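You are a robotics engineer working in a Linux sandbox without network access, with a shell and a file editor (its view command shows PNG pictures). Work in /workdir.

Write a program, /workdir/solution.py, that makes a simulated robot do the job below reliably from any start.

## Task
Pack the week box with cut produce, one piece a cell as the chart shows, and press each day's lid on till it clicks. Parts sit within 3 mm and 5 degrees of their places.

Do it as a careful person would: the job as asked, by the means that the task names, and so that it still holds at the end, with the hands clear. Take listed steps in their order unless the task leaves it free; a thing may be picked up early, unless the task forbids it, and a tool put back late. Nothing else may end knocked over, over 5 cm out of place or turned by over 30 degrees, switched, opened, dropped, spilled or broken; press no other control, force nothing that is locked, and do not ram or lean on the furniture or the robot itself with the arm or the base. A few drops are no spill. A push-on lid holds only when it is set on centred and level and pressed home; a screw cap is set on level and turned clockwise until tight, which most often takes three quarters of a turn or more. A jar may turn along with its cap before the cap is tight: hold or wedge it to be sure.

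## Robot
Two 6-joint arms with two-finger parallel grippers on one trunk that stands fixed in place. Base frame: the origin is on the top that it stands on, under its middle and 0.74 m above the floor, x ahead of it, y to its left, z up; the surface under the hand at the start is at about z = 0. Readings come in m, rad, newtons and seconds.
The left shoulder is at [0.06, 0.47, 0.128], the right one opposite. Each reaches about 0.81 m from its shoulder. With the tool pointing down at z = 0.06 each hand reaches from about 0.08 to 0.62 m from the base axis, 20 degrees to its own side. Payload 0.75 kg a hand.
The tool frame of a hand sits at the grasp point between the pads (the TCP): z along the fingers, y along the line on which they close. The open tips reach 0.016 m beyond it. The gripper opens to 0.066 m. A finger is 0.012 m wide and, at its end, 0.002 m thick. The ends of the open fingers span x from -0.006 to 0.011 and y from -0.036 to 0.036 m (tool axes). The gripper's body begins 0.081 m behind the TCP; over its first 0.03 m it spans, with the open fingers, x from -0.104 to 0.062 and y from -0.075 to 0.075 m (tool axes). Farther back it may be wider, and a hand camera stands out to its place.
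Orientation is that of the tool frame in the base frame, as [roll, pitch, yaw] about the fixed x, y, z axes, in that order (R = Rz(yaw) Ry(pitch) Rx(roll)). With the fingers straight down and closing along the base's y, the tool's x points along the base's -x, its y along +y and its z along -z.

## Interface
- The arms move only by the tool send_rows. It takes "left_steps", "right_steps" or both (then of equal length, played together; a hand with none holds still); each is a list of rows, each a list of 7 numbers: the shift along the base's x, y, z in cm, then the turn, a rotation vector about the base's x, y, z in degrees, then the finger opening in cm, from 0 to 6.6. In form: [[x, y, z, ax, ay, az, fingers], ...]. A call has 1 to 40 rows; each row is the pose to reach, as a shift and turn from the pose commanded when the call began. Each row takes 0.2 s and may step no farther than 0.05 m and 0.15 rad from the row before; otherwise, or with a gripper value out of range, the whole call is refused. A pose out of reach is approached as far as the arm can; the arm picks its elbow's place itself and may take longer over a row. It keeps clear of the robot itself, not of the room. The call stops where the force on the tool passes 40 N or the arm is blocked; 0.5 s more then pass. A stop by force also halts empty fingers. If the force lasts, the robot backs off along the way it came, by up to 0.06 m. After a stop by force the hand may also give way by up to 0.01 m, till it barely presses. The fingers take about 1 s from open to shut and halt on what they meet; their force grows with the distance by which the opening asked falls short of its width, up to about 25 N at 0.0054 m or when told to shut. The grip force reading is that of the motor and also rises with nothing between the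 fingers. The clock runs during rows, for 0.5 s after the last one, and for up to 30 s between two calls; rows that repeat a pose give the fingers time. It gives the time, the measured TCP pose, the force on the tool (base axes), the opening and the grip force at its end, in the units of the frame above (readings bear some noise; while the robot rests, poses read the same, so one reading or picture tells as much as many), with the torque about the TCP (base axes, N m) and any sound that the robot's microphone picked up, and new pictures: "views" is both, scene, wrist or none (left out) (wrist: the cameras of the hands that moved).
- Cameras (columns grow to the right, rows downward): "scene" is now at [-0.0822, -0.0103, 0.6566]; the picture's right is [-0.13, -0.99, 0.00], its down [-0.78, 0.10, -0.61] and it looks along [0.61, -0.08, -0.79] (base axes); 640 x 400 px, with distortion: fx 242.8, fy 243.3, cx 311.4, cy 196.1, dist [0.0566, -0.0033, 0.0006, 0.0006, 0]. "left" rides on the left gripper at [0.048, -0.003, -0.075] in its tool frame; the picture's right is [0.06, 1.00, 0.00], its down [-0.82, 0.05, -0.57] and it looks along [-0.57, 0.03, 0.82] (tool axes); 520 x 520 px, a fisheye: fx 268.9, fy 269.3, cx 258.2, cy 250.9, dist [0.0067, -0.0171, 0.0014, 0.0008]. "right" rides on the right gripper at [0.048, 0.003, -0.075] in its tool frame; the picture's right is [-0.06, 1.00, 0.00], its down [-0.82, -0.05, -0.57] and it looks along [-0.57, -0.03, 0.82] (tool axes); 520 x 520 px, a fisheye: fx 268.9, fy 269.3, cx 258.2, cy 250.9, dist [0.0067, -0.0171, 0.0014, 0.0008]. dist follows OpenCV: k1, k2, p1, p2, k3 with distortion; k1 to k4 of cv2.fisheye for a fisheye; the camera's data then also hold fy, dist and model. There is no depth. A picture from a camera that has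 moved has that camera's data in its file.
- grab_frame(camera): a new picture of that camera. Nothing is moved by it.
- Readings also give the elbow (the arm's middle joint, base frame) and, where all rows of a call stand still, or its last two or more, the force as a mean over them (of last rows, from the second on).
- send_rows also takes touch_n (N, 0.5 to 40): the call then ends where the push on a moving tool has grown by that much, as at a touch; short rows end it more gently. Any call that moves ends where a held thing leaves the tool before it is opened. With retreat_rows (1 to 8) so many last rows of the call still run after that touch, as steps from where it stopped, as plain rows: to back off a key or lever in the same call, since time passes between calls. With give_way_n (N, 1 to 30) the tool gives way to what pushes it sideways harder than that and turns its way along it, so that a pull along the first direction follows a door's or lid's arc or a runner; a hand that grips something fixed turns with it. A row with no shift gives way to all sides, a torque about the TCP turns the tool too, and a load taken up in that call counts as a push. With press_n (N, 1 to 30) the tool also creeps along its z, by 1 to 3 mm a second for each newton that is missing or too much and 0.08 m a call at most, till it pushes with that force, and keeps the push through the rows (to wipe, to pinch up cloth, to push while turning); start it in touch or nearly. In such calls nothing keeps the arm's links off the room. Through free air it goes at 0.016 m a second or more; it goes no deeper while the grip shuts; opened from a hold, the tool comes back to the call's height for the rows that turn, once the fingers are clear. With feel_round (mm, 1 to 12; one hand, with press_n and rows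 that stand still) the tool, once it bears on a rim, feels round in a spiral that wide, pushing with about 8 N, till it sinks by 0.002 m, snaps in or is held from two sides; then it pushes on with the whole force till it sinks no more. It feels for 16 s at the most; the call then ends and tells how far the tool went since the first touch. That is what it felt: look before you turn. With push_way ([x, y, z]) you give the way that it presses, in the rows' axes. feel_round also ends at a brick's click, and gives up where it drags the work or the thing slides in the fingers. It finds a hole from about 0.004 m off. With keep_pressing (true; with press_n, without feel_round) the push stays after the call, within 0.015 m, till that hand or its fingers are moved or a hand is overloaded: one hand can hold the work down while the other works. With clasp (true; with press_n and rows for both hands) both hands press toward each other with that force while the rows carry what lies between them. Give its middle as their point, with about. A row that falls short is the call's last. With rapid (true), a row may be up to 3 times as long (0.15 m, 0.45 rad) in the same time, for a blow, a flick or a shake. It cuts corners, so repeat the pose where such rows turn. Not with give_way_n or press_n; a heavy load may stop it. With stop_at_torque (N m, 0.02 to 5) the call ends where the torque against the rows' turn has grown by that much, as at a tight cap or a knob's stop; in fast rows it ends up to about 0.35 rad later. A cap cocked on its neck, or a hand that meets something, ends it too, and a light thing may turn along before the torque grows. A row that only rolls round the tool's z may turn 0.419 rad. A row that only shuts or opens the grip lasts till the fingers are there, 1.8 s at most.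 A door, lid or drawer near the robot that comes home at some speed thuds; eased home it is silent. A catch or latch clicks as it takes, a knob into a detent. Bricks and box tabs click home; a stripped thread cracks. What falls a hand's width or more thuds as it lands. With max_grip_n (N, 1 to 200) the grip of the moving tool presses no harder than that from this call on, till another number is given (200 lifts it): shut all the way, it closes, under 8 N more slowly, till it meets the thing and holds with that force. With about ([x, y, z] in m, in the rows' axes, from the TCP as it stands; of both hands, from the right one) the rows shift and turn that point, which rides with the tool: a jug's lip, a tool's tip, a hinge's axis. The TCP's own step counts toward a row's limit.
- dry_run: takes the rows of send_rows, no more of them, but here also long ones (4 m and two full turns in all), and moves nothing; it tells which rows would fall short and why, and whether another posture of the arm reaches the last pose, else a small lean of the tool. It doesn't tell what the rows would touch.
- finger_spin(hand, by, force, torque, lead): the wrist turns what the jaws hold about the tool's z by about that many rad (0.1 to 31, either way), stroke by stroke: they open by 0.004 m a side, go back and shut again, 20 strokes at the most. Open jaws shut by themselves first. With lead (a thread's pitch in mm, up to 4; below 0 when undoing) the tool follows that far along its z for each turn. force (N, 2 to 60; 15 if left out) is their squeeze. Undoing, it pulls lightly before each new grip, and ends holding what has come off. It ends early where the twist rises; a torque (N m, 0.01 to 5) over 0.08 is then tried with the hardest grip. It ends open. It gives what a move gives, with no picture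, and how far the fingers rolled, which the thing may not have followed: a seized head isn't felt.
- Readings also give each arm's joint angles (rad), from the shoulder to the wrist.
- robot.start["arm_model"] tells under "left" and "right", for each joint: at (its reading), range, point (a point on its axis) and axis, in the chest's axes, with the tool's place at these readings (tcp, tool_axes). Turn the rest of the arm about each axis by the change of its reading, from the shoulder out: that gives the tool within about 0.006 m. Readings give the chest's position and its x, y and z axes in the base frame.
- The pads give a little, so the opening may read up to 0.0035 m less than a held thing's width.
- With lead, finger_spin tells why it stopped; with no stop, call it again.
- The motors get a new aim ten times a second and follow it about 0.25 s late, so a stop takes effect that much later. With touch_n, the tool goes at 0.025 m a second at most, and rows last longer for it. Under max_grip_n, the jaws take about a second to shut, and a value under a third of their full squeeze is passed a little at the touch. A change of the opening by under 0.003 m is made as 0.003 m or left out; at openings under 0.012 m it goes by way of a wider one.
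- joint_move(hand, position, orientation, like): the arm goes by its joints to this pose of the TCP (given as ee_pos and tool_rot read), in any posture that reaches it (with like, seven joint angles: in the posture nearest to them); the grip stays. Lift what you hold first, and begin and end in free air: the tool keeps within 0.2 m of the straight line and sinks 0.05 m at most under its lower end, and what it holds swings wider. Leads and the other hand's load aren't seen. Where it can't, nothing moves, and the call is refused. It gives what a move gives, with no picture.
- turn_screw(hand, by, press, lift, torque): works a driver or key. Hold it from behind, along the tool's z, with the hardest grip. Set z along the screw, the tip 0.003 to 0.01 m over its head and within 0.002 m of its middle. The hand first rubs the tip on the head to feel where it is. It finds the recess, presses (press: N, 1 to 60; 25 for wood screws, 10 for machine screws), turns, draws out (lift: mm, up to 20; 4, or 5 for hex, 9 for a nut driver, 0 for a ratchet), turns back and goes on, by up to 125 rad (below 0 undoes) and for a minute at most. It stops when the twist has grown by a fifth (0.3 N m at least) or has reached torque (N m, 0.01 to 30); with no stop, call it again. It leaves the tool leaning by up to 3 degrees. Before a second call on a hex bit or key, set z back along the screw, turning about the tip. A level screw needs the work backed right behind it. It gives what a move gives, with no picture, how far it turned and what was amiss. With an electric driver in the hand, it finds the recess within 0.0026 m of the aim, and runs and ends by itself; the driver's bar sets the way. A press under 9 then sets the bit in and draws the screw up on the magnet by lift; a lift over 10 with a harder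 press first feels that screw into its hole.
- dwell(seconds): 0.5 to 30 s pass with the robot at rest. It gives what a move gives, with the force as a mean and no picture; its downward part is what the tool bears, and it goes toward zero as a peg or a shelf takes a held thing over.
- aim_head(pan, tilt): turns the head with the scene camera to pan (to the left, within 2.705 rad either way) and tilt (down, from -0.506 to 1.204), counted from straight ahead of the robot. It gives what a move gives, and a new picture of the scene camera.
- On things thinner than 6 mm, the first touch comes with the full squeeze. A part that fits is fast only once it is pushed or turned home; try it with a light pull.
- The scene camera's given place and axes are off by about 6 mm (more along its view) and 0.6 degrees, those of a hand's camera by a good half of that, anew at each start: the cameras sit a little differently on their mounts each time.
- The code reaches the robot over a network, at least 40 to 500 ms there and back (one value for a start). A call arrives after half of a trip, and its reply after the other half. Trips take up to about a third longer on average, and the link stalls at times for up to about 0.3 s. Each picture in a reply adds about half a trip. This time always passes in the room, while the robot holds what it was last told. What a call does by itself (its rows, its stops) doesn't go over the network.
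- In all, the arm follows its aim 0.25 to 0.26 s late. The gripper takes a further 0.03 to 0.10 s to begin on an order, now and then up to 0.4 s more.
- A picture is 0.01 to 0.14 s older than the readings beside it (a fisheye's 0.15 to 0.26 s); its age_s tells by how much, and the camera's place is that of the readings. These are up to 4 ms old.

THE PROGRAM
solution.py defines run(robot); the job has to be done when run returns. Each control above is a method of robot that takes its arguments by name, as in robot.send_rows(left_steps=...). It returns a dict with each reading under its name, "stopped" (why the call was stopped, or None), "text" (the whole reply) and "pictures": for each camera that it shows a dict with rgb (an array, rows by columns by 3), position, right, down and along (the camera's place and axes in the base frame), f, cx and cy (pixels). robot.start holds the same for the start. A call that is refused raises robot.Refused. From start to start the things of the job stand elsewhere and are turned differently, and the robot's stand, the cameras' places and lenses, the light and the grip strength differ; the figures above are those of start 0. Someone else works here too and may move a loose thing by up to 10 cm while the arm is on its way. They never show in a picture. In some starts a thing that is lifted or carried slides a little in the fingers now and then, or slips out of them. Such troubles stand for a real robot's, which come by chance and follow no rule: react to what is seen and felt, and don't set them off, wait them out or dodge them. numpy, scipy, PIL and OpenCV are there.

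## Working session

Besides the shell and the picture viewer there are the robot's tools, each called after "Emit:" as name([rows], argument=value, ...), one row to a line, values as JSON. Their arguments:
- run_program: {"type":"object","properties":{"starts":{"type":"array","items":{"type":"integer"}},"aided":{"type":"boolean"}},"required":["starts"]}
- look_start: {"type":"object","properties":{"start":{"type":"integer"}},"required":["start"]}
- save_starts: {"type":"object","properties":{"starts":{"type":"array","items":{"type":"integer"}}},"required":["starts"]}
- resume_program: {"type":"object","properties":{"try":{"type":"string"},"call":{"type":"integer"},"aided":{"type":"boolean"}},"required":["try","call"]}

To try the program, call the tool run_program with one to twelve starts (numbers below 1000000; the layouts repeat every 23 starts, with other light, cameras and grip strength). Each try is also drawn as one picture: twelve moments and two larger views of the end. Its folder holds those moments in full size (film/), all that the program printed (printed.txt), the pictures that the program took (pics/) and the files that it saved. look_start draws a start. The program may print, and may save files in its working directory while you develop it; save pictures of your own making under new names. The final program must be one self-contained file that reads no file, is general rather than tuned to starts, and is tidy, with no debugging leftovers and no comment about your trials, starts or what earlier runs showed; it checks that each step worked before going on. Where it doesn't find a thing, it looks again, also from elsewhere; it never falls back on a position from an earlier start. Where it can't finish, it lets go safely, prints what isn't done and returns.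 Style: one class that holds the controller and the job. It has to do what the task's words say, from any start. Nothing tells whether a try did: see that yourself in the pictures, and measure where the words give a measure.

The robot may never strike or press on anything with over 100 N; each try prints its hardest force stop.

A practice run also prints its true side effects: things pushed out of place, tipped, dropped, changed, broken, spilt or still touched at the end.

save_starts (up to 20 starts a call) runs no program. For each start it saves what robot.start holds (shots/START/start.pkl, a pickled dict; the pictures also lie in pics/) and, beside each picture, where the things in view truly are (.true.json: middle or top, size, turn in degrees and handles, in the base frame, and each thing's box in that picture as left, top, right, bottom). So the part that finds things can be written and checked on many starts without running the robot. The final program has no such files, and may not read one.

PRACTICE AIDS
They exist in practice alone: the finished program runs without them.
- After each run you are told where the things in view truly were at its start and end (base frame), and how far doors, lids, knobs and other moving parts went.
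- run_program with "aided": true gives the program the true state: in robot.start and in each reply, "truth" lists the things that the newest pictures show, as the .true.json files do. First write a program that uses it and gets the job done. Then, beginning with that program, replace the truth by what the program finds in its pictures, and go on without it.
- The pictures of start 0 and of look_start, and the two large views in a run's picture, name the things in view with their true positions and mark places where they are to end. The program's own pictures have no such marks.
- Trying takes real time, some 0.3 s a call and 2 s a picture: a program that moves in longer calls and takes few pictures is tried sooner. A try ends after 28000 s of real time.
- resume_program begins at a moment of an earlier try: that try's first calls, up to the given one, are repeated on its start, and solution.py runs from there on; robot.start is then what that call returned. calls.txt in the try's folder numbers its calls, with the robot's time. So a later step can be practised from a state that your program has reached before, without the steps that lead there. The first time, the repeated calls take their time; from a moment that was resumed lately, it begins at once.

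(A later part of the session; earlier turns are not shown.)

```bash
cd /workdir; cat src/c_robot.py src/d_box.py
```

```text
class WeekBoxJob:
    """Controls the robot and does the job."""

    def __init__(self, robot):
        self.robot = robot
        self.reading = robot.start
        self.arms = {hand: self.make_arm(hand) for hand in HANDS}
        # What is being calibrated: per arm six joint offsets and the camera's mount, then the box's x, y, yaw.
        self.state = np.zeros(27)
        self.doubt = np.diag(np.r_[ARM_DOUBT, ARM_DOUBT, BOX_DOUBT] ** 2)
        self.chart = {}         # (day, row): kind of piece
        self.packed = set()     # (day, row)
        self.closed = set()     # days
        self.pieces = []        # the pieces outside the box, as last seen
        self.tray = self.card = None        # the poses of the tray and of the chart
        self.lids = {}          # day: the lid's pose, as last seen
        self.right_edge = -0.57     # how far to the right the table is known to be free of walls
        self.clicked = False    # whether the lid in the fingers has been heard to go home
        self.lost_at = None     # the place near which a missing thing is sought first
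        self.sought_in_vain = 0     # how many missing pieces are left for the end
        self.phantoms = []      # places where a piece seemed to be and wasn't
        self.failed = []        # the hand's poses of grasps that went wrong

    # ------------------------------------------------------------ arms

    def make_arm(self, hand):
        start = self.robot.start
        model = start["arm_model"][hand]
        chest = pose(orthonormal(start["chest axes"]), start["chest position"])
        axes = np.array(model["axis"])[JOINTS] @ chest[:3, :3].T
        arm = SimpleNamespace(
            axes=axes / np.linalg.norm(axes, axis=1, keepdims=True),
            points=apply(chest, np.array(model["point"])[JOINTS]),
            zero=np.array(model["at"])[JOINTS], limits=np.array(model["range"])[JOINTS],
            home=chest @ pose(orthonormal(model["tool_axes"]), model["tcp"]) @ pose(position=FINGERTIP),
            bias=SERVO_BIAS.copy(), slack=SERVO_SLACK.copy(), opening=FULL_OPENING, load=None,
            command=None, white=np.ones(3, np.float32), first=12 * HANDS.index(hand))
        arm.camera = inverse(self.read_pose(hand)) @ make_view(start["pictures"][hand]).frame
        return arm

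    def read_pose(self, hand):
        rotation = Rotation.from_euler("xyz", self.reading[hand + "_tool_rot"]).as_matrix()
        return pose(rotation, self.reading[hand + "_ee_pos"]) @ pose(position=FINGERTIP)

    def read_angles(self, hand):
        rounded = np.array(self.reading[hand + "_joint angles"])[JOINTS]
        angles = backward(self.arms[hand], self.read_pose(hand), rounded)
        return rounded if angles is None or np.abs(angles - rounded).max() > 0.01 else angles

    def offsets(self, hand):
        return self.state[self.arms[hand].first:][:6]

    def where(self, hand):
        """The hand's true pose."""
        return forward(self.arms[hand], self.read_angles(hand) + self.offsets(hand))[0]

    def width(self, hand):
        return self.reading[hand + "_grip_width"]

    @staticmethod
    def command_for(arm, angles):
        """The pose to command for the tool so that the motors rest at these angles."""
        reach = np.linalg.norm(forward(arm, angles)[0][:2, 3] - arm.points[1, :2])
        sag = np.array([0, SHOULDER_SAG * (reach - 0.41), 0, 0, 0, 0])
        return forward(arm, angles + arm.bias + sag)[0] @ pose(position=-FINGERTIP)

    def posture(self, hand, goal, margin=0.018):
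        """The joint angles for this pose, or None where it is out of easy reach."""
        arm = self.arms[hand]
        wrist = apply(goal @ inverse(arm.home), arm.points[4])
        out = wrist - arm.points[1]
        stretch = np.linalg.norm(np.diff(arm.points[[1, 2, 4]], axis=0), axis=1).sum()
        if np.linalg.norm(out) > stretch - margin:
            return None
        if any(point[2] < BASE_HEIGHT and self.bearing(hand, point)[1] < BASE_RADIUS for point in apply(goal, KNUCKLES)):
            return None
        was = arm.points[4] - arm.points[1]
        swing = wrap(np.arctan2(out[1], out[0]) - np.arctan2(was[1], was[0]))
        seed = arm.zero.copy()
        seed[0] += swing * arm.axes[0, 2]
        seed[5] = wrap(seed[5] + (yaw_of(goal) - yaw_of(arm.home) - swing) * np.sign(arm.axes[5, 2]))
        angles = backward(arm, goal, seed)
        if angles is None or (angles < arm.limits[:, 0] + 0.2).any() or (angles > arm.limits[:, 1] - 0.2).any():
            return None
        return angles

    def call(self, control, **arguments):
        """Uses one of the robot's controls, and listens for a lid's click."""
        try:
            reply = control(**arguments)
        except self.robot.Refused as refusal:
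            raise Setback(f"a call was refused: {refusal}") from None
        self.clicked |= any(sound in str(reply.get("heard")) for sound in ("snap", "click"))
        return reply

    def send(self, hand, commands, **options):
        """Plays commanded tool poses, one a row. False if a touch has ended them."""
        arm = self.arms[hand]
        commands = [each for ends in zip([arm.command] + commands, commands) for each in waypoints(*ends, 0.048, 0.14)]
        for first in range(0, len(commands), 40):
            steps = [difference(command, arm.command) for command in commands[first:first + 40]]
            rows = [np.r_[100 * step[3:], np.degrees(step[:3]), 100 * arm.opening].tolist() for step in steps]
            self.reading = self.call(self.robot.send_rows, **{hand + "_steps": rows}, **options)
            stopped = self.reading["stopped"] or "out of reach" in self.reading["text"] and f"the {hand} hand fell short"
            if stopped:
                self.anchor(hand)
                if "as much as was asked" in stopped:
                    return False
                raise Setback(stopped.split(";")[0])
            arm.command = commands[first + len(rows) - 1]
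        return True

    def move(self, hand, *goals, step=0.03, opening=None, free=True, **options):
        """Goes through these poses in straight lines, taking up each joint's slack on the way.

        Where it ends in free air, the miss improves the next command. False if a touch has ended it."""
        arm, offsets = self.arms[hand], self.offsets(hand)
        if opening is not None:
            arm.opening = min(opening, FULL_OPENING)
        angles, start = self.read_angles(hand), self.where(hand)
        direction, commands = np.zeros(6), []
        for goal in goals:
            way = waypoints(start, goal, step, 0.085)
            for waypoint in way:
                reached = backward(arm, waypoint, angles + offsets)
                if reached is None:
                    raise Setback(f"the {hand} hand can't reach {goal[:3, 3].round(3)}")
                change = reached - offsets - angles
                direction = np.where(np.abs(change) > rad(0.08) / len(way), np.sign(change), direction)
                angles = reached - offsets
                commands.append(self.command_for(arm, angles + arm.slack * direction))
            start = goal
        commands += [commands[-1], commands[-1], self.command_for(arm, angles)]
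        arrived = self.send(hand, commands, **options)
        if free:
            miss = np.clip(angles - self.read_angles(hand), -rad(1), rad(1)) * np.abs(direction)
            arm.bias = np.clip(arm.bias + 0.5 * miss, SERVO_BIAS - rad(2.5), SERVO_BIAS + rad(2.5))
            arm.slack = np.clip(arm.slack + 0.08 * miss * direction, 0.3 * SERVO_SLACK, 2 * SERVO_SLACK)
        return arrived

    def anchor(self, hand):
        """Rows count from the commanded pose, which a stop leaves unknown. This sets it to where the hand rests."""
        arm = self.arms[hand]
        arm.command = self.command_for(arm, self.read_angles(hand))
        with suppress(Setback):
            self.reading = self.call(
                self.robot.joint_move, hand=hand, position=arm.command[:3, 3].tolist(), like=self.reading[hand + "_joint angles"],
                orientation=Rotation.from_matrix(arm.command[:3, :3]).as_euler("xyz").tolist())

    def lower(self, hand, goal, beyond=0.0):
        """Goes gently down to a pose, aiming so far beyond it, or until something is in the way. Gives the height left.

        The joints' friction can feel like a touch, so it goes on for as long as it gets anywhere."""
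        left = np.inf
        for touch in TOUCHES:
            arrived = self.move(hand, shifted(goal, z=-beyond), step=0.006, free=False, touch_n=touch)
            before, left = left, self.where(hand)[2, 3] - goal[2, 3]
            if arrived or left < 0.003 or left > before - 0.002:
                break
        return left

    def settle(self, hand, goal, within=0.0015, tries=5):
        """Corrects the hand's place until it is that near the goal."""
        for _ in range(tries):
            error = difference(goal, self.where(hand))
            if np.linalg.norm(error[3:] * [1, 1, 0.6]) < within and np.linalg.norm(error[:3]) < within / 0.13:
                return
            self.move(hand, goal)
        if np.linalg.norm(difference(goal, self.where(hand))[3:]) > 0.006:
            raise Setback(f"the {hand} hand doesn't get to its place")

    def travel(self, hand, *goals, height=TRAVEL_HEIGHT, **options):
        """Rises to this height if lower, goes over the goals, and comes down on the last one."""
        arm, start = self.arms[hand], self.where(hand)
        way = [drawn_back(each, height) if each[2, 3] < height - 0.003 else each for each in (start, *goals)]
        angles = self.posture(hand, way[1], margin=0)
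        if angles is not None:      # the wrist turns the way that its range allows
            halfway = forward(arm, (angles + self.read_angles(hand) + self.offsets(hand)) / 2)[0]
            if abs(angles[5] - self.read_angles(hand)[5]) > 1.5:
                way.insert(1, pose(halfway[:3, :3], (way[0][:3, 3] + way[1][:3, 3]) / 2))
        self.move(hand, *[each for each in way if each is not start and each is not goals[-1]], goals[-1], **options)

    def park(self, hand):
        goal = hand_pose(PARKING[hand], 0)
        if distance(self.where(hand), goal) > 0.02:
            self.travel(hand, goal, step=0.04, opening=FULL_OPENING)

    def make_way_for(self, hand):
        self.park(HANDS[1 - HANDS.index(hand)])

    def bearing(self, hand, place):
        """The direction and distance of a place from the hand's shoulder."""
        x, y = place[:2] - self.arms[hand].points[0, :2]
        return np.arctan2(y, x), np.hypot(x, y)

    def nearer_hand(self, place):
        return min(HANDS, key=lambda hand: self.bearing(hand, place)[1])

    def within_reach(self, hand, goal):
        """This pose, brought as far towards easy reach as need be."""
        direction, reach = self.bearing(hand, goal[:3, 3])
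        for shift in np.linspace(0, 0.35 - reach, 40):
            nearer = shifted(goal, shift * np.cos(direction), shift * np.sin(direction))
            if self.posture(hand, nearer) is not None:
                break
        return nearer

    def set_fingers(self, hand, opening, rows=6, **options):
        arm = self.arms[hand]
        arm.opening = min(opening, FULL_OPENING)
        self.send(hand, [arm.command] * rows, **options)

    def let_go(self, hand, opening):
        self.arms[hand].load = None
        self.set_fingers(hand, opening, rows=5)

    def rise(self, hand, height=TRAVEL_HEIGHT):
        """Draws the fingers straight up out of what they are in, then back along themselves."""
        start = self.where(hand)
        if start[2, 3] < height - 0.005:
            clear = shifted(start, z=np.clip(CARRY_HEIGHT - start[2, 3], 0, 0.025))
            self.move(hand, clear, self.within_reach(hand, drawn_back(clear, height)), step=0.015)

    def free_hands(self):
        for hand in HANDS:
            if self.arms[hand].opening == 0:
                self.let_go(hand, self.width(hand) + 0.008)
            self.rise(hand)

    # ------------------------------------------------------------ calibration

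    @property
    def box(self):
        return flat(*self.state[24:])

    def hand_view(self, hand):
        """A new picture of the hand's camera at its calibrated pose, with fingers and load masked."""
        arm = self.arms[hand]
        mount = arm.camera @ twist(self.state[arm.first + 6:])
        view = make_view(self.call(self.robot.grab_frame, camera=hand)["pictures"][hand], self.where(hand) @ mount)
        view.hand, view.mount, view.white = hand, mount, arm.white
        depths = np.linspace(0, 0.075, 12)
        for side in (-1, 1):
            far, near = finger_lines(self.width(hand), side, depths)
            for k in range(len(depths) - 1):
                hide(view, apply(inverse(mount), np.vstack([far[k:k + 2], near[k:k + 2]])))
        view.open_mask = view.mask.copy()
        if arm.load is not None:
            hide(view, apply(inverse(mount), arm.load))
        return view

    def fit_box(self, view, spans, guess=None, moved=False):
        """Refines the calibration and the box's place from a view. Gives the fit without keeping it."""
        arm, angles = self.arms[view.hand], self.read_angles(view.hand)
        own = np.r_[arm.first:arm.first + 12, 24:27]
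        state, doubt = self.state.copy(), self.doubt.copy()
        doubt[own, own] += np.r_[ARM_DRIFT, BOX_DRIFT] ** 2
        if moved:
            state[24:] = guess[12:15]
            doubt[24:, :] = doubt[:, 24:] = 0
            doubt[24:, 24:] = np.diag(BOX_DOUBT ** 2)
        mean, covariance = np.r_[state[own], np.zeros(6)], block_diag(doubt[np.ix_(own, own)], np.diag(PICTURE_DOUBT ** 2))

        def camera(values):
            return forward(arm, angles + values[:6])[0] @ twist(values[15:]) @ arm.camera @ twist(values[6:12])

        parts = [(view.log.min(2), view.mask, box_edges(self.closed))]
        if self.closed:
            parts.append((view.chroma, view.mask, np.concatenate([lid_edges(day_y(day), BOX_TOP - LID_PLUG) for day in self.closed])))
        values, posterior, support = align(view, parts, lambda at: [inverse(camera(at)) @ flat(*at[12:15])] * len(parts),
                                           mean, covariance, spans, guess)
        state, doubt = updated(state, doubt, own, values[:15], posterior[:15, :15])
        on_edge, in_view = np.sum(support, axis=0)
        return SimpleNamespace(
            values=values, frame=camera(values), parts=parts, in_view=in_view, share=on_edge / max(in_view, 1),
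            surprise=(values - mean) @ np.linalg.solve(covariance, values - mean), state=state, doubt=doubt)

    def keep_fit(self, view, fit):
        self.state, self.doubt, view.frame = fit.state, fit.doubt, fit.frame

    def fit_fingers(self, hand, views):
        """Finds where the camera sits on the hand from the open fingers' outline in these views."""
        arm, view = self.arms[hand], views[0]
        image = np.mean([each.log.max(2) for each in views], axis=0)
        model = finger_edges(self.width(hand))
        own = np.arange(arm.first + 6, arm.first + 12)
        mean, covariance = self.state[own], self.doubt[np.ix_(own, own)]
        hand_frame = inverse(arm.camera @ twist(mean))
        shifts = np.mgrid[-8:8.1:0.8, -8:8.1:0.8, -14:14.1:2].reshape(3, -1, 1).transpose(1, 2, 0) / 1000
        light, dark = (sample(image, lens(view, apply(hand_frame, model[:, 0] + side * model[:, 2]) - shifts))
                       for side in (-0.0007, 0.0007))
        guess = mean + np.r_[0, 0, 0, shifts[np.argmax(np.minimum(light - dark, 0.4).sum(1)), 0]]
        values, posterior, _ = align(view, [(image, view.lens_mask, model)], lambda at: [inverse(arm.camera @ twist(at))],
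                                     mean, covariance, (3, 2, 2, 1.5), guess)
        self.state, self.doubt = updated(self.state, self.doubt, own, values, posterior)

    def check_box(self, hand, follow=True):
        """Takes a picture and calibrates by it, following the box if it has moved.

        Gives the view; its shows_box tells whether the box was made out in it."""
        def good(fit):
            return fit.share > 0.5 and fit.surprise < 50 and fit.in_view > (150 if follow else 100)

        def fit_afresh(values, box):
            return self.fit_box(view, (10, 7, 5, 3, 2, 1.5), np.r_[values[:12], box[:2, 3], yaw_of(box), values[15:]], True)

        view = self.hand_view(hand)
        fit = first = self.fit_box(view, (6, 4, 3, 2, 1.5))
        if follow and fit.in_view > 150:
            if not good(fit):
                _, seen = scan_for_box(view, self.box, (0.12, 0.12), rad(np.arange(-30, 31, 3)), self.closed)
                fit = fit_afresh(np.r_[self.state[self.arms[hand].first:][:12], np.zeros(9)], seen)
            for _ in range(3):      # the cells repeat, so a fit may be a whole cell off
                boxes = [flat(*fit.values[12:15]) @ flat(rows * ROW_PITCH, days * DAY_PITCH, 0)
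                         for rows, days in ((0, 0), (1, 0), (-1, 0), (0, 1), (0, -1))]
                scores = [sum(agreement(view, part, inverse(fit.frame) @ box) for part in fit.parts) for box in boxes]
                if max(scores) < scores[0] + 25:
                    break
                fit = fit_afresh(fit.values, boxes[np.argmax(scores)])
        if fit is not first:
            unmoved = self.fit_box(view, (4, 3, 2, 1.5), fit.values)
            if good(unmoved) and unmoved.share > 0.9 * fit.share:
                fit = unmoved
        view.shows_box = good(fit)
        if view.shows_box:
            self.keep_fit(view, fit)
        return view

    def calibrate(self, hand):
        """Shows the empty box to the hand's camera from several sides. Its white gives the camera's colour cast."""
        self.make_way_for(hand)
        views = []
        for x, y, z, heading, tilt in CALIBRATION_POSES[hand]:
            self.move(hand, self.within_reach(hand, self.box @ hand_pose((x, y, z), rad(heading), rad(tilt))))
            views.append(self.check_box(hand))
        if sum(view.shows_box for view in views) < 3:
            raise Setback(f"the {hand} hand's camera doesn't make out the box")
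        self.fit_fingers(hand, views)
        cells = apply(self.box, plane_points((-0.08, 0.08, -0.15, 0.15), 0.01, BOX_TOP).reshape(-1, 3))
        greys = np.float32(np.vstack([sample(view.rgb, project(view, cells))[in_view(view, cells)] for view in views])) + 1
        self.arms[hand].white = np.median(greys / greys[:, 1:2], axis=0)
```

```bash
cd /workdir; cat src/e_look.py src/f_plan.py
```

```text
    # ------------------------------------------------------------ looking

    def head_views(self):
        """Pictures of the head's camera, from one direction after another."""
        yield make_view(self.call(self.robot.grab_frame, camera="scene")["pictures"]["scene"])
        for pan, tilt in ((-0.2, 0.85), (-0.6, 0.9), (0.3, 0.9)):
            self.reading = self.call(self.robot.aim_head, pan=pan, tilt=tilt)
            yield make_view(self.reading["pictures"]["scene"])

    def find_things(self):
        """Finds the box, the tray, the chart and the lids roughly. Gives the view that shows the chart."""
        for hand in HANDS:
            self.park(hand)
        found = {}
        for view in self.head_views():
            for day in set(range(len(DAYS))) - self.lids.keys():
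                score, lid = scan_for_lid(view, day, flat(0.4, -0.25, 0), (0.3, 0.4), rad(np.arange(0, 180, 6)))
                if score > 0.15:
                    self.note_lid(day, lid)
            scans = {"box": (scan_for_box, 0.45, flat(0.33, -0.05, 0), (0.2, 0.35), rad(np.arange(-30, 31, 3))),
                     "tray": (scan_for_tray, 0.6, flat(0.33, 0.05, 0), (0.2, 0.35)),
                     "chart": (scan_for_chart, 0.55, flat(0.56, -0.1, 0), (0.15, 0.25), rad(np.arange(-20, 21, 5)))}
            for name in scans.keys() - found.keys():
                scan_for, least, *arguments = scans[name]
                score, frame = scan_for(view, *arguments)
                if score > least:
                    found[name] = frame, view
            if len(found) == len(scans):
                box, self.tray, self.card = (found[name][0] for name in scans)
                self.state[24:] = *box[:2, 3], yaw_of(box)
                return found["chart"][1]
        raise GiveUp("not found: " + ", ".join(scans.keys() - found.keys()))

    def read_chart(self, head_view):
        """Reads the chart with the head's camera and the right hand's, until no cell is in doubt."""
        matches = read_icons(head_view, self.card)
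        evidence = matches * (matches.max(2, keepdims=True) > 0.55)
        for k, (back, aside) in enumerate(((0.25, -0.02), (0.24, 0.07), (0.22, -0.1), (0.18, 0.1), (0.18, -0.03))):
            self.travel("right", self.within_reach("right", self.card_foot @ hand_pose((-back, aside, 0.2), 0, rad(10))))
            view = self.check_box("right")
            score, card = scan_for_chart(view, self.card_foot, (0.04, 0.04), rad(np.arange(-10, 11, 2.5)))
            if score > 0.55:
                self.card, matches = card, read_icons(view, card)
                evidence += matches * (matches.max(2, keepdims=True) > 0.55)
            ranked = np.sort(evidence, axis=2)
            if (ranked[..., -1] - ranked[..., -2]).min() > (0.3 if k < 2 else 0.15):
                self.chart = {cell: KINDS[evidence[cell].argmax()] for cell in np.ndindex(evidence.shape[:2])}
                return
        raise GiveUp("the chart can't be read")

    @property
    def card_foot(self):
        return flat(*self.card[:2, 3], np.arctan2(-self.card[0, 1], self.card[1, 1]))

    def check_tray(self, view, reach=0.12):
        """Follows the tray's rim in this view."""
        tray, share = fit_tray(view, self.tray)
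        if share < 0.75 and reach:
            tray, share = fit_tray(view, scan_for_tray(view, self.tray, (reach, reach))[1])
        if share > 0.75:
            self.tray = tray

    def floor_at(self, places):
        """The height at which a piece would rest at these places."""
        on_tray, on_box = (inside(apply(inverse(frame), places), outline)
                           for frame, outline in ((self.tray, TRAY_OUTLINE), (self.box, BOX_OUTLINE)))
        return np.where(on_box, BOX_TOP - 0.02, np.where(on_tray, TRAY_FLOOR, 0.0))

    def places_near(self, centre, reach):
        """A grid of places round this one where a piece could lie."""
        places = plane_points((-reach, reach, -reach, reach), 0.04).reshape(-1, 3)
        places = places[np.linalg.norm(places, axis=1) < reach + 0.01] + centre * [1, 1, 0]
        places[:, 2] = self.floor_at(places)
        return places[~inside(apply(inverse(self.card_foot), places), (-0.02, 1, -0.22, 0.22))]

    def wanted(self, kind):
        """How many pieces of this kind are still to be packed."""
        return sum(own == kind for cell, own in self.chart.items() if cell not in self.packed)

    def missing(self):
        """The kind of each piece that is wanted and not known."""
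        return [kind for kind in KINDS for _ in range(self.wanted(kind) - sum(piece.kind == kind for piece in self.pieces))]

    def remember(self, found):
        """Adds these pieces to those known, keeping the clearest of each kind, as many as are wanted."""
        ranked = distinct(self.pieces + found)
        self.pieces = [piece for kind in KINDS for piece in [each for each in ranked if each.kind == kind][:self.wanted(kind)]]

    def note_piece(self, piece):
        """Puts a piece in the place of those that were thought to lie there."""
        self.pieces = [other for other in self.pieces if overlap(other, piece) < 400] + [piece]

    def forget(self, piece):
        self.pieces = [other for other in self.pieces if other is not piece]
        self.lost_at = piece.frame[:3, 3]

    def dismiss(self, piece):
        """Forgets a piece that seems to have been a mistake."""
        self.forget(piece)
        self.phantoms.append(piece.frame[:3, 3])

    def overlook(self, hand, centre, heading, height):
        """Brings a hand to where its camera shows the surroundings of a place."""
        self.make_way_for(hand)
        place = centre[0], max(centre[1], self.right_edge + 0.1), height
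        self.travel(hand, self.within_reach(hand, hand_pose(place, heading)), opening=FULL_OPENING)

    def survey_tray(self):
        for heading in rad([-90, 0]):
            self.overlook("left", self.tray[:3, 3], heading, 0.24)
            view = self.check_box("left")
            self.check_tray(view)
            places = apply(self.tray, plane_points((-0.14, 0.14, -0.08, 0.08), 0.04, TRAY_FLOOR).reshape(-1, 3))
            found = find_pieces(view, places, [shape for shape in SHAPES if shape.usual])
            self.remember([piece for piece in found if piece.score > 0.45
                           and inside(apply(inverse(self.tray), piece.frame[:3, 3]), TRAY_FLAT, -0.012)])
        self.lost_at = self.tray[:3, 3]

    def search_round(self, bounds):
        """Places to look from: the one where a thing was lost, then a grid over bounds in the box's frame, the nearest first."""
        grid = apply(self.box, plane_points(bounds, 0.15).reshape(-1, 3))
        return [self.lost_at] + sorted(grid, key=lambda place: np.linalg.norm(place - self.lost_at))

    def search_pieces(self, thorough):
        """Looks for the missing pieces near where one was lost; if thorough, everywhere until some are found."""
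        for turned in rad([0, 50, -50] if thorough else [0]):
            for centre in self.search_round((-0.15, 0.15, -0.15, 0.45))[:None if thorough else 4]:
                hand = self.nearer_hand(centre)
                self.overlook(hand, centre, self.bearing(hand, centre)[0] + turned, 0.16)
                view = self.check_box(hand)
                self.check_tray(view)
                for cell, kind in self.chart.items():
                    if cell not in self.packed and kind in self.missing() and self.shows_packed(view, cell):
                        self.packed.add(cell)
                for piece in find_pieces(view, self.places_near(centre, 0.12), self.likely_shapes()):
                    if self.missing() and self.is_new(view, piece):
                        self.examine(self.nearer_hand(piece.frame[:3, 3]), piece)
                if not self.missing():
                    return
            if self.pieces:
                return
            self.phantoms = []
        raise GiveUp("not found: " + ", ".join(self.missing()))

    def likely_shapes(self):
        return [shape for shape in SHAPES if shape.usual or shape.kind in self.missing()]

    def is_new(self, view, piece):
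        """Whether a match is clear enough, and not that of a known piece. Glare can disguise a piece's kind."""
        is_missing = piece.kind in self.missing()
        if any(overlap(other, piece) > 400 and (other.kind == piece.kind or other.is_examined or not is_missing)
               for other in self.pieces):
            return False
        sight = apply(inverse(self.box), np.linspace(piece.frame[:3, 3] + [0, 0, 0.018], view.frame[:3, 3], 60))
        behind_box = not inside(sight[0], BOX_CELLS) and (inside(sight, BOX_OUTLINE) & (sight[:, 2] < BOX_TOP + 0.02)).any()
        return piece.score > max(self.least_score(piece), 0.72 * behind_box, 0.5 * (not is_missing))

    def least_score(self, piece):
        """How clear a match has to be at its place. Packed pieces, lids and other things can pass for loose pieces."""
        place = piece.frame[:3, 3]
        if any(self.chart[cell] == piece.kind and distance(self.cell_frame(cell), piece.frame) < 0.04 for cell in self.packed):
            return np.inf
        if any(inside(apply(inverse(lid), place), LID_OUTLINE, 0.012) for lid in self.lids.values()):
            least = 0.72
        elif apply(inverse(self.tray), place)[1] > TRAY_OUTLINE[3]:
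            least = 0.62
        else:
            least = 0.4 if self.floor_at(place) == TRAY_FLOOR else 0.48
        return least + 0.08 * sum(np.linalg.norm(place[:2] - other[:2]) < 0.02 for other in self.phantoms)

    def examine(self, hand, piece):
        """Looks at a doubtful piece from three sides and notes what lies there. Gives that, or None."""
        place, views = piece.frame[:3, 3], []
        for heading in self.bearing(hand, place)[0] + rad([-70, 0, 70]):
            self.overlook(hand, place - [0.02 * np.cos(heading), 0.02 * np.sin(heading), 0], heading, place[2] + 0.1)
            views.append(self.check_box(hand))
        self.forget(piece)
        floor, missing = self.floor_at(place), self.missing()
        lifts = (-0.014, -0.007, 0, 0.007, 0.014, 0.021)[0 if floor > TRAY_FLOOR else 2:]       # it may rest on a rim
        matches = [best_piece(views, [shape], np.r_[place[:2], floor + lift], 0.02) for shape in self.likely_shapes() for lift in lifts]
        seen = max(matches, key=lambda each: each.score * (1 if each.kind in missing else 0.8) * (1 if each.frame[2, 3] == floor else 0.93))
        if seen.score < self.least_score(seen) - 0.04 or not self.wanted(seen.kind):
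            return self.dismiss(piece)
        self.note_piece(seen)
        return seen

    def shows_packed(self, view, cell):
        """Whether this view shows the right kind of piece on the floor of a cell."""
        floor = apply(self.cell_frame(cell), [0, 0, CELL_FLOOR])
        return (view.shows_box and distance(view.frame, pose(position=floor)) < 0.1 and in_view(view, floor)[0]
                and best_piece([view], shapes_of(self.chart[cell]), floor, 0.012).score > 0.4)

    def look_at_piece(self, grasp):
        """Brings the hand above a grasp and looks at its piece. Gives it as it lies now, or None."""
        hand, piece, place = grasp.hand, grasp.piece, grasp.piece.frame[:3, 3]
        self.make_way_for(hand)
        self.travel(hand, drawn_back(grasp.goal, place[2] + LOOK_HEIGHT), opening=FULL_OPENING)
        view = self.check_box(hand)
        self.check_tray(view, reach=0)
        if piece.is_examined:
            seen = refine_piece([view], piece)
            seen.is_examined, is_clear = True, seen.score > 0.45
        else:
            seen = best_piece([view], [shape for shape in SHAPES if shape.usual or shape.kind == piece.kind], place, 0.014)
            is_clear = seen.shape is piece.shape and seen.score > 0.5
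        if not is_clear:
            return self.examine(hand, piece)
        self.forget(piece)
        self.note_piece(seen)
        return seen

    # ------------------------------------------------------------ planning

    def terrain(self, without=None):
        """Two height maps: of the things that may not be touched, and of the tray and the other pieces."""
        firm, loose = np.zeros((2, *plane_points(TABLE, TERRAIN_STEP).shape[:2]), np.float32)

        def raise_to(heights, points, z):
            cv2.fillConvexPoly(heights, cv2.convexHull(np.int32((points[:, 1::-1] - TABLE[2::-2]) / TERRAIN_STEP + 0.5)), float(z))

        def corners(frame, bounds, margin=0.0):
            return apply(frame, [(x, y, 0) for x in (bounds[0] - margin, bounds[1] + margin)
                                 for y in (bounds[2] - margin, bounds[3] + margin)])

        for share in np.linspace(1, 0, 5):
            raise_to(loose, corners(self.tray, TRAY_FLAT, 0.02 * share), TRAY_FLOOR + (TRAY_RIM - TRAY_FLOOR) * share)
        for piece in self.pieces:
            points = apply(piece.frame, piece.shape.points)
            for level in piece.shape.size[2] * np.array([0, 0.4, 0.7]) * (piece is not without):
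                if piece is not without:
                    raise_to(loose, points[piece.shape.points[:, 2] >= level], piece.frame[2, 3] + level + 0.3 * piece.shape.size[2])
        for lid in self.lids.values():
            if lid is not without:
                raise_to(firm, corners(lid, LID_OUTLINE), lid[2, 3] + LID_PLATE)
        raise_to(firm, corners(self.box, BOX_OUTLINE, 0.003), BOX_TOP + 0.004)
        for up in np.arange(0, 0.3, 0.02):
            points = corners(self.card, (up, 0.3, -0.21, 0.21), 0.008)
            raise_to(firm, points, apply(self.card, [up + 0.02, 0, 0])[2])
        return firm, loose

    def crowding(self, terrain, goal, opening):
        """The cost of how far the gripper, at this pose, would reach into things or beyond the known room."""
        points = apply(goal, gripper_points(opening))
        cells = np.clip(np.int32((points[:, :2] - TABLE[::2]) / TERRAIN_STEP + 0.5), 0, np.array(terrain[0].shape) - 1)
        firm, loose = (np.maximum(heights[tuple(cells.T)] - np.maximum(points[:, 2], 0.006), 0) for heights in terrain)
        return 3000 * firm.max() + 100 * loose.max() + 20 * loose.sum() + 200 * np.clip(self.right_edge - points[:, 1].min(), 0, 0.05)

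    def strain(self, hand, goal, heading, tilt, above):
        """The cost of working at a pose and at the one above it; infinite out of reach."""
        roll = abs(wrap(heading - self.bearing(hand, goal[:3, 3])[0]))
        if roll > rad(140) or any(self.posture(hand, each) is None for each in (above, shifted(goal, z=0.025))):
            return np.inf
        return 0.3 * roll ** 2 + (4 if tilt > 0 else 6) * abs(tilt)

    def grasps(self, hand, piece):
        """The ways in which a hand can take a piece, the best first: squarely and low, else askew or higher up."""
        shape, terrain = piece.shape, self.terrain(piece)
        for angle, lifts, play in ((20 if shape.is_round else 90, [0], shape.play), (15, [0, 0.009, 0.018], 0.009)):
            heights = [shape.grip_height + lift for lift in lifts if shape.grip_height + lift < shape.size[2] - 0.006]
            found = [self.grasp(hand, piece, terrain, play, *way) for way in product(rad(range(0, 360, angle)), TILTS, heights)]
            found = sorted((grasp for grasp in found if grasp.cost < np.inf), key=lambda grasp: grasp.cost)
            if not found or found[0].cost < AWKWARD:
                break
        return found

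    def grasp(self, hand, piece, terrain, play, turned, tilt, height):
        """The grasp of a piece at this turn against it, tilt and height, with so much play between the open fingers."""
        shape, heading = piece.shape, yaw_of(piece.frame) + turned
        goal = hand_pose(piece.frame[:3, 3] + [0, 0, height], heading, tilt)
        askew = 0 if shape.is_round else wrap(turned, np.pi / 2)
        crosswise = not shape.is_round and abs(np.sin(turned - askew)) > 0.5
        width = np.ptp(apply(flat(0, 0, -turned), shape.points)[:, 1])
        opening = min(width + play, FULL_OPENING)
        failed = [other for other in self.failed if distance(other, goal) < 0.02]
        repeats = sum(abs(wrap(yaw_of(goal) - yaw_of(other), np.pi)) < 0.3 for other in failed)
        cost = 8 * crosswise + 15 * abs(askew) + 600 * (height - shape.grip_height) + 3 * repeats
        cost += self.strain(hand, goal, heading, tilt, drawn_back(goal, max(TRAVEL_HEIGHT, goal[2, 3] + 0.05)))
        is_plain = shape.usual and not crosswise and abs(askew) < 0.1 and height == shape.grip_height and len(failed) < 2
        return SimpleNamespace(
            hand=hand, piece=piece, goal=goal, tilt=tilt, opening=opening, width=shape.held_width if is_plain else None,
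            points=apply(flat(0, 0, askew - turned), shape.points if crosswise else shape.held),
            cost=cost + self.crowding(terrain, goal, opening) if cost < np.inf else cost)

    def cell_frame(self, cell):
        day, row = cell
        return self.box @ flat((row - 1) * ROW_PITCH, day_y(day), 0)

    def way_into(self, cell, hand, tilt, points):
        """The cost of the best way to put a piece into a cell, and the hand's last pose in the cell's frame."""
        ways = []
        for heading in rad(np.arange(-180, 180, 45)):
            outline = apply(flat(0, 0, heading), points)[:, :2]
            shift = -0.35 * (outline.min(0) + outline.max(0))
            room = CELL_HALF - np.abs(outline + shift).max()
            depth = depth_in_cell(heading, np.ptp(points[:, 1]), np.abs(shift).max())
            inner = hand_pose((*shift, BOX_TOP - depth), heading, tilt)
            goal = self.cell_frame(cell) @ inner
            cost = self.strain(hand, goal, heading + self.state[26], tilt, at_height(goal, TRAVEL_HEIGHT))
            ways.append((cost + 1000 * max(0.006 - room, 0) + 100 * max(0.012 - depth, 0), inner))
        return min(ways, key=lambda way: way[0])

    def hand_overs(self, cell, hand, piece):
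        """The free spots of the tray from which this hand can pack a piece: cost, place and heading."""
        terrain, found = self.terrain(piece), []
        spots = apply(self.tray, plane_points((-0.12, 0.12, -0.075, 0.075), 0.015, TRAY_FLOOR).reshape(-1, 3))
        spots = [spot for spot in sorted(spots, key=lambda each: self.bearing(hand, each)[1])
                 if all(np.linalg.norm(spot - other.frame[:3, 3]) > 0.054 for other in self.pieces if other is not piece)]
        onward = [self.way_into(cell, hand, tilt, piece.shape.held)[0] for tilt in TILTS]
        for spot in spots[:10]:
            for heading in self.bearing(hand, spot)[0] + rad([-15, 0, 15]):
                for tilt, then in zip(TILTS, onward):
                    goal = hand_pose(spot + [0, 0, piece.shape.grip_height], heading, tilt)
                    nearby = shifted(goal, 0.008 * np.cos(heading), 0.008 * np.sin(heading))
                    cost = then + self.strain(hand, nearby, heading, tilt, drawn_back(nearby, TRAVEL_HEIGHT))
                    if cost < np.inf:
                        found.append((cost + self.crowding(terrain, goal, piece.shape.size[1] + 0.02), spot, heading))
                        break
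        return sorted(found, key=lambda each: each[0])

    def plan(self, cell, piece, hands=HANDS):
        """The best grasp to bring a piece into a cell, or else to a spot for the other hand. None if there is none."""
        plans = []
        for hand in hands:
            grasps = self.grasps(hand, piece)
            for grasp in grasps:
                if not plans or grasp.cost < min(plan.cost for plan in plans):
                    cost, inner = self.way_into(cell, hand, grasp.tilt, grasp.points)
                    plans.append(SimpleNamespace(cost=grasp.cost + cost, grasp=grasp, inner=inner, spot=None))
            if grasps and min(plan.cost for plan in plans) > RELAY_COST:
                terrain = self.terrain(piece)
                for cost, spot, heading in self.hand_overs(cell, HANDS[1 - HANDS.index(hand)], piece)[:4]:
                    heading = self.bearing(hand, spot)[0] + wrap(heading - self.bearing(hand, spot)[0], np.pi)
                    for grasp in grasps[:4]:
                        goal = hand_pose(spot + [0, 0, piece.shape.grip_height], heading, grasp.tilt)
                        down = self.strain(hand, goal, heading, grasp.tilt, at_height(goal, TRAVEL_HEIGHT))
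                        plans.append(SimpleNamespace(
                            cost=RELAY_COST + grasp.cost + down + self.crowding(terrain, goal, grasp.opening) + cost,
                            grasp=grasp, spot=goal))
        return min((plan for plan in plans if plan.cost < HOPELESS), key=lambda plan: plan.cost, default=None)
```

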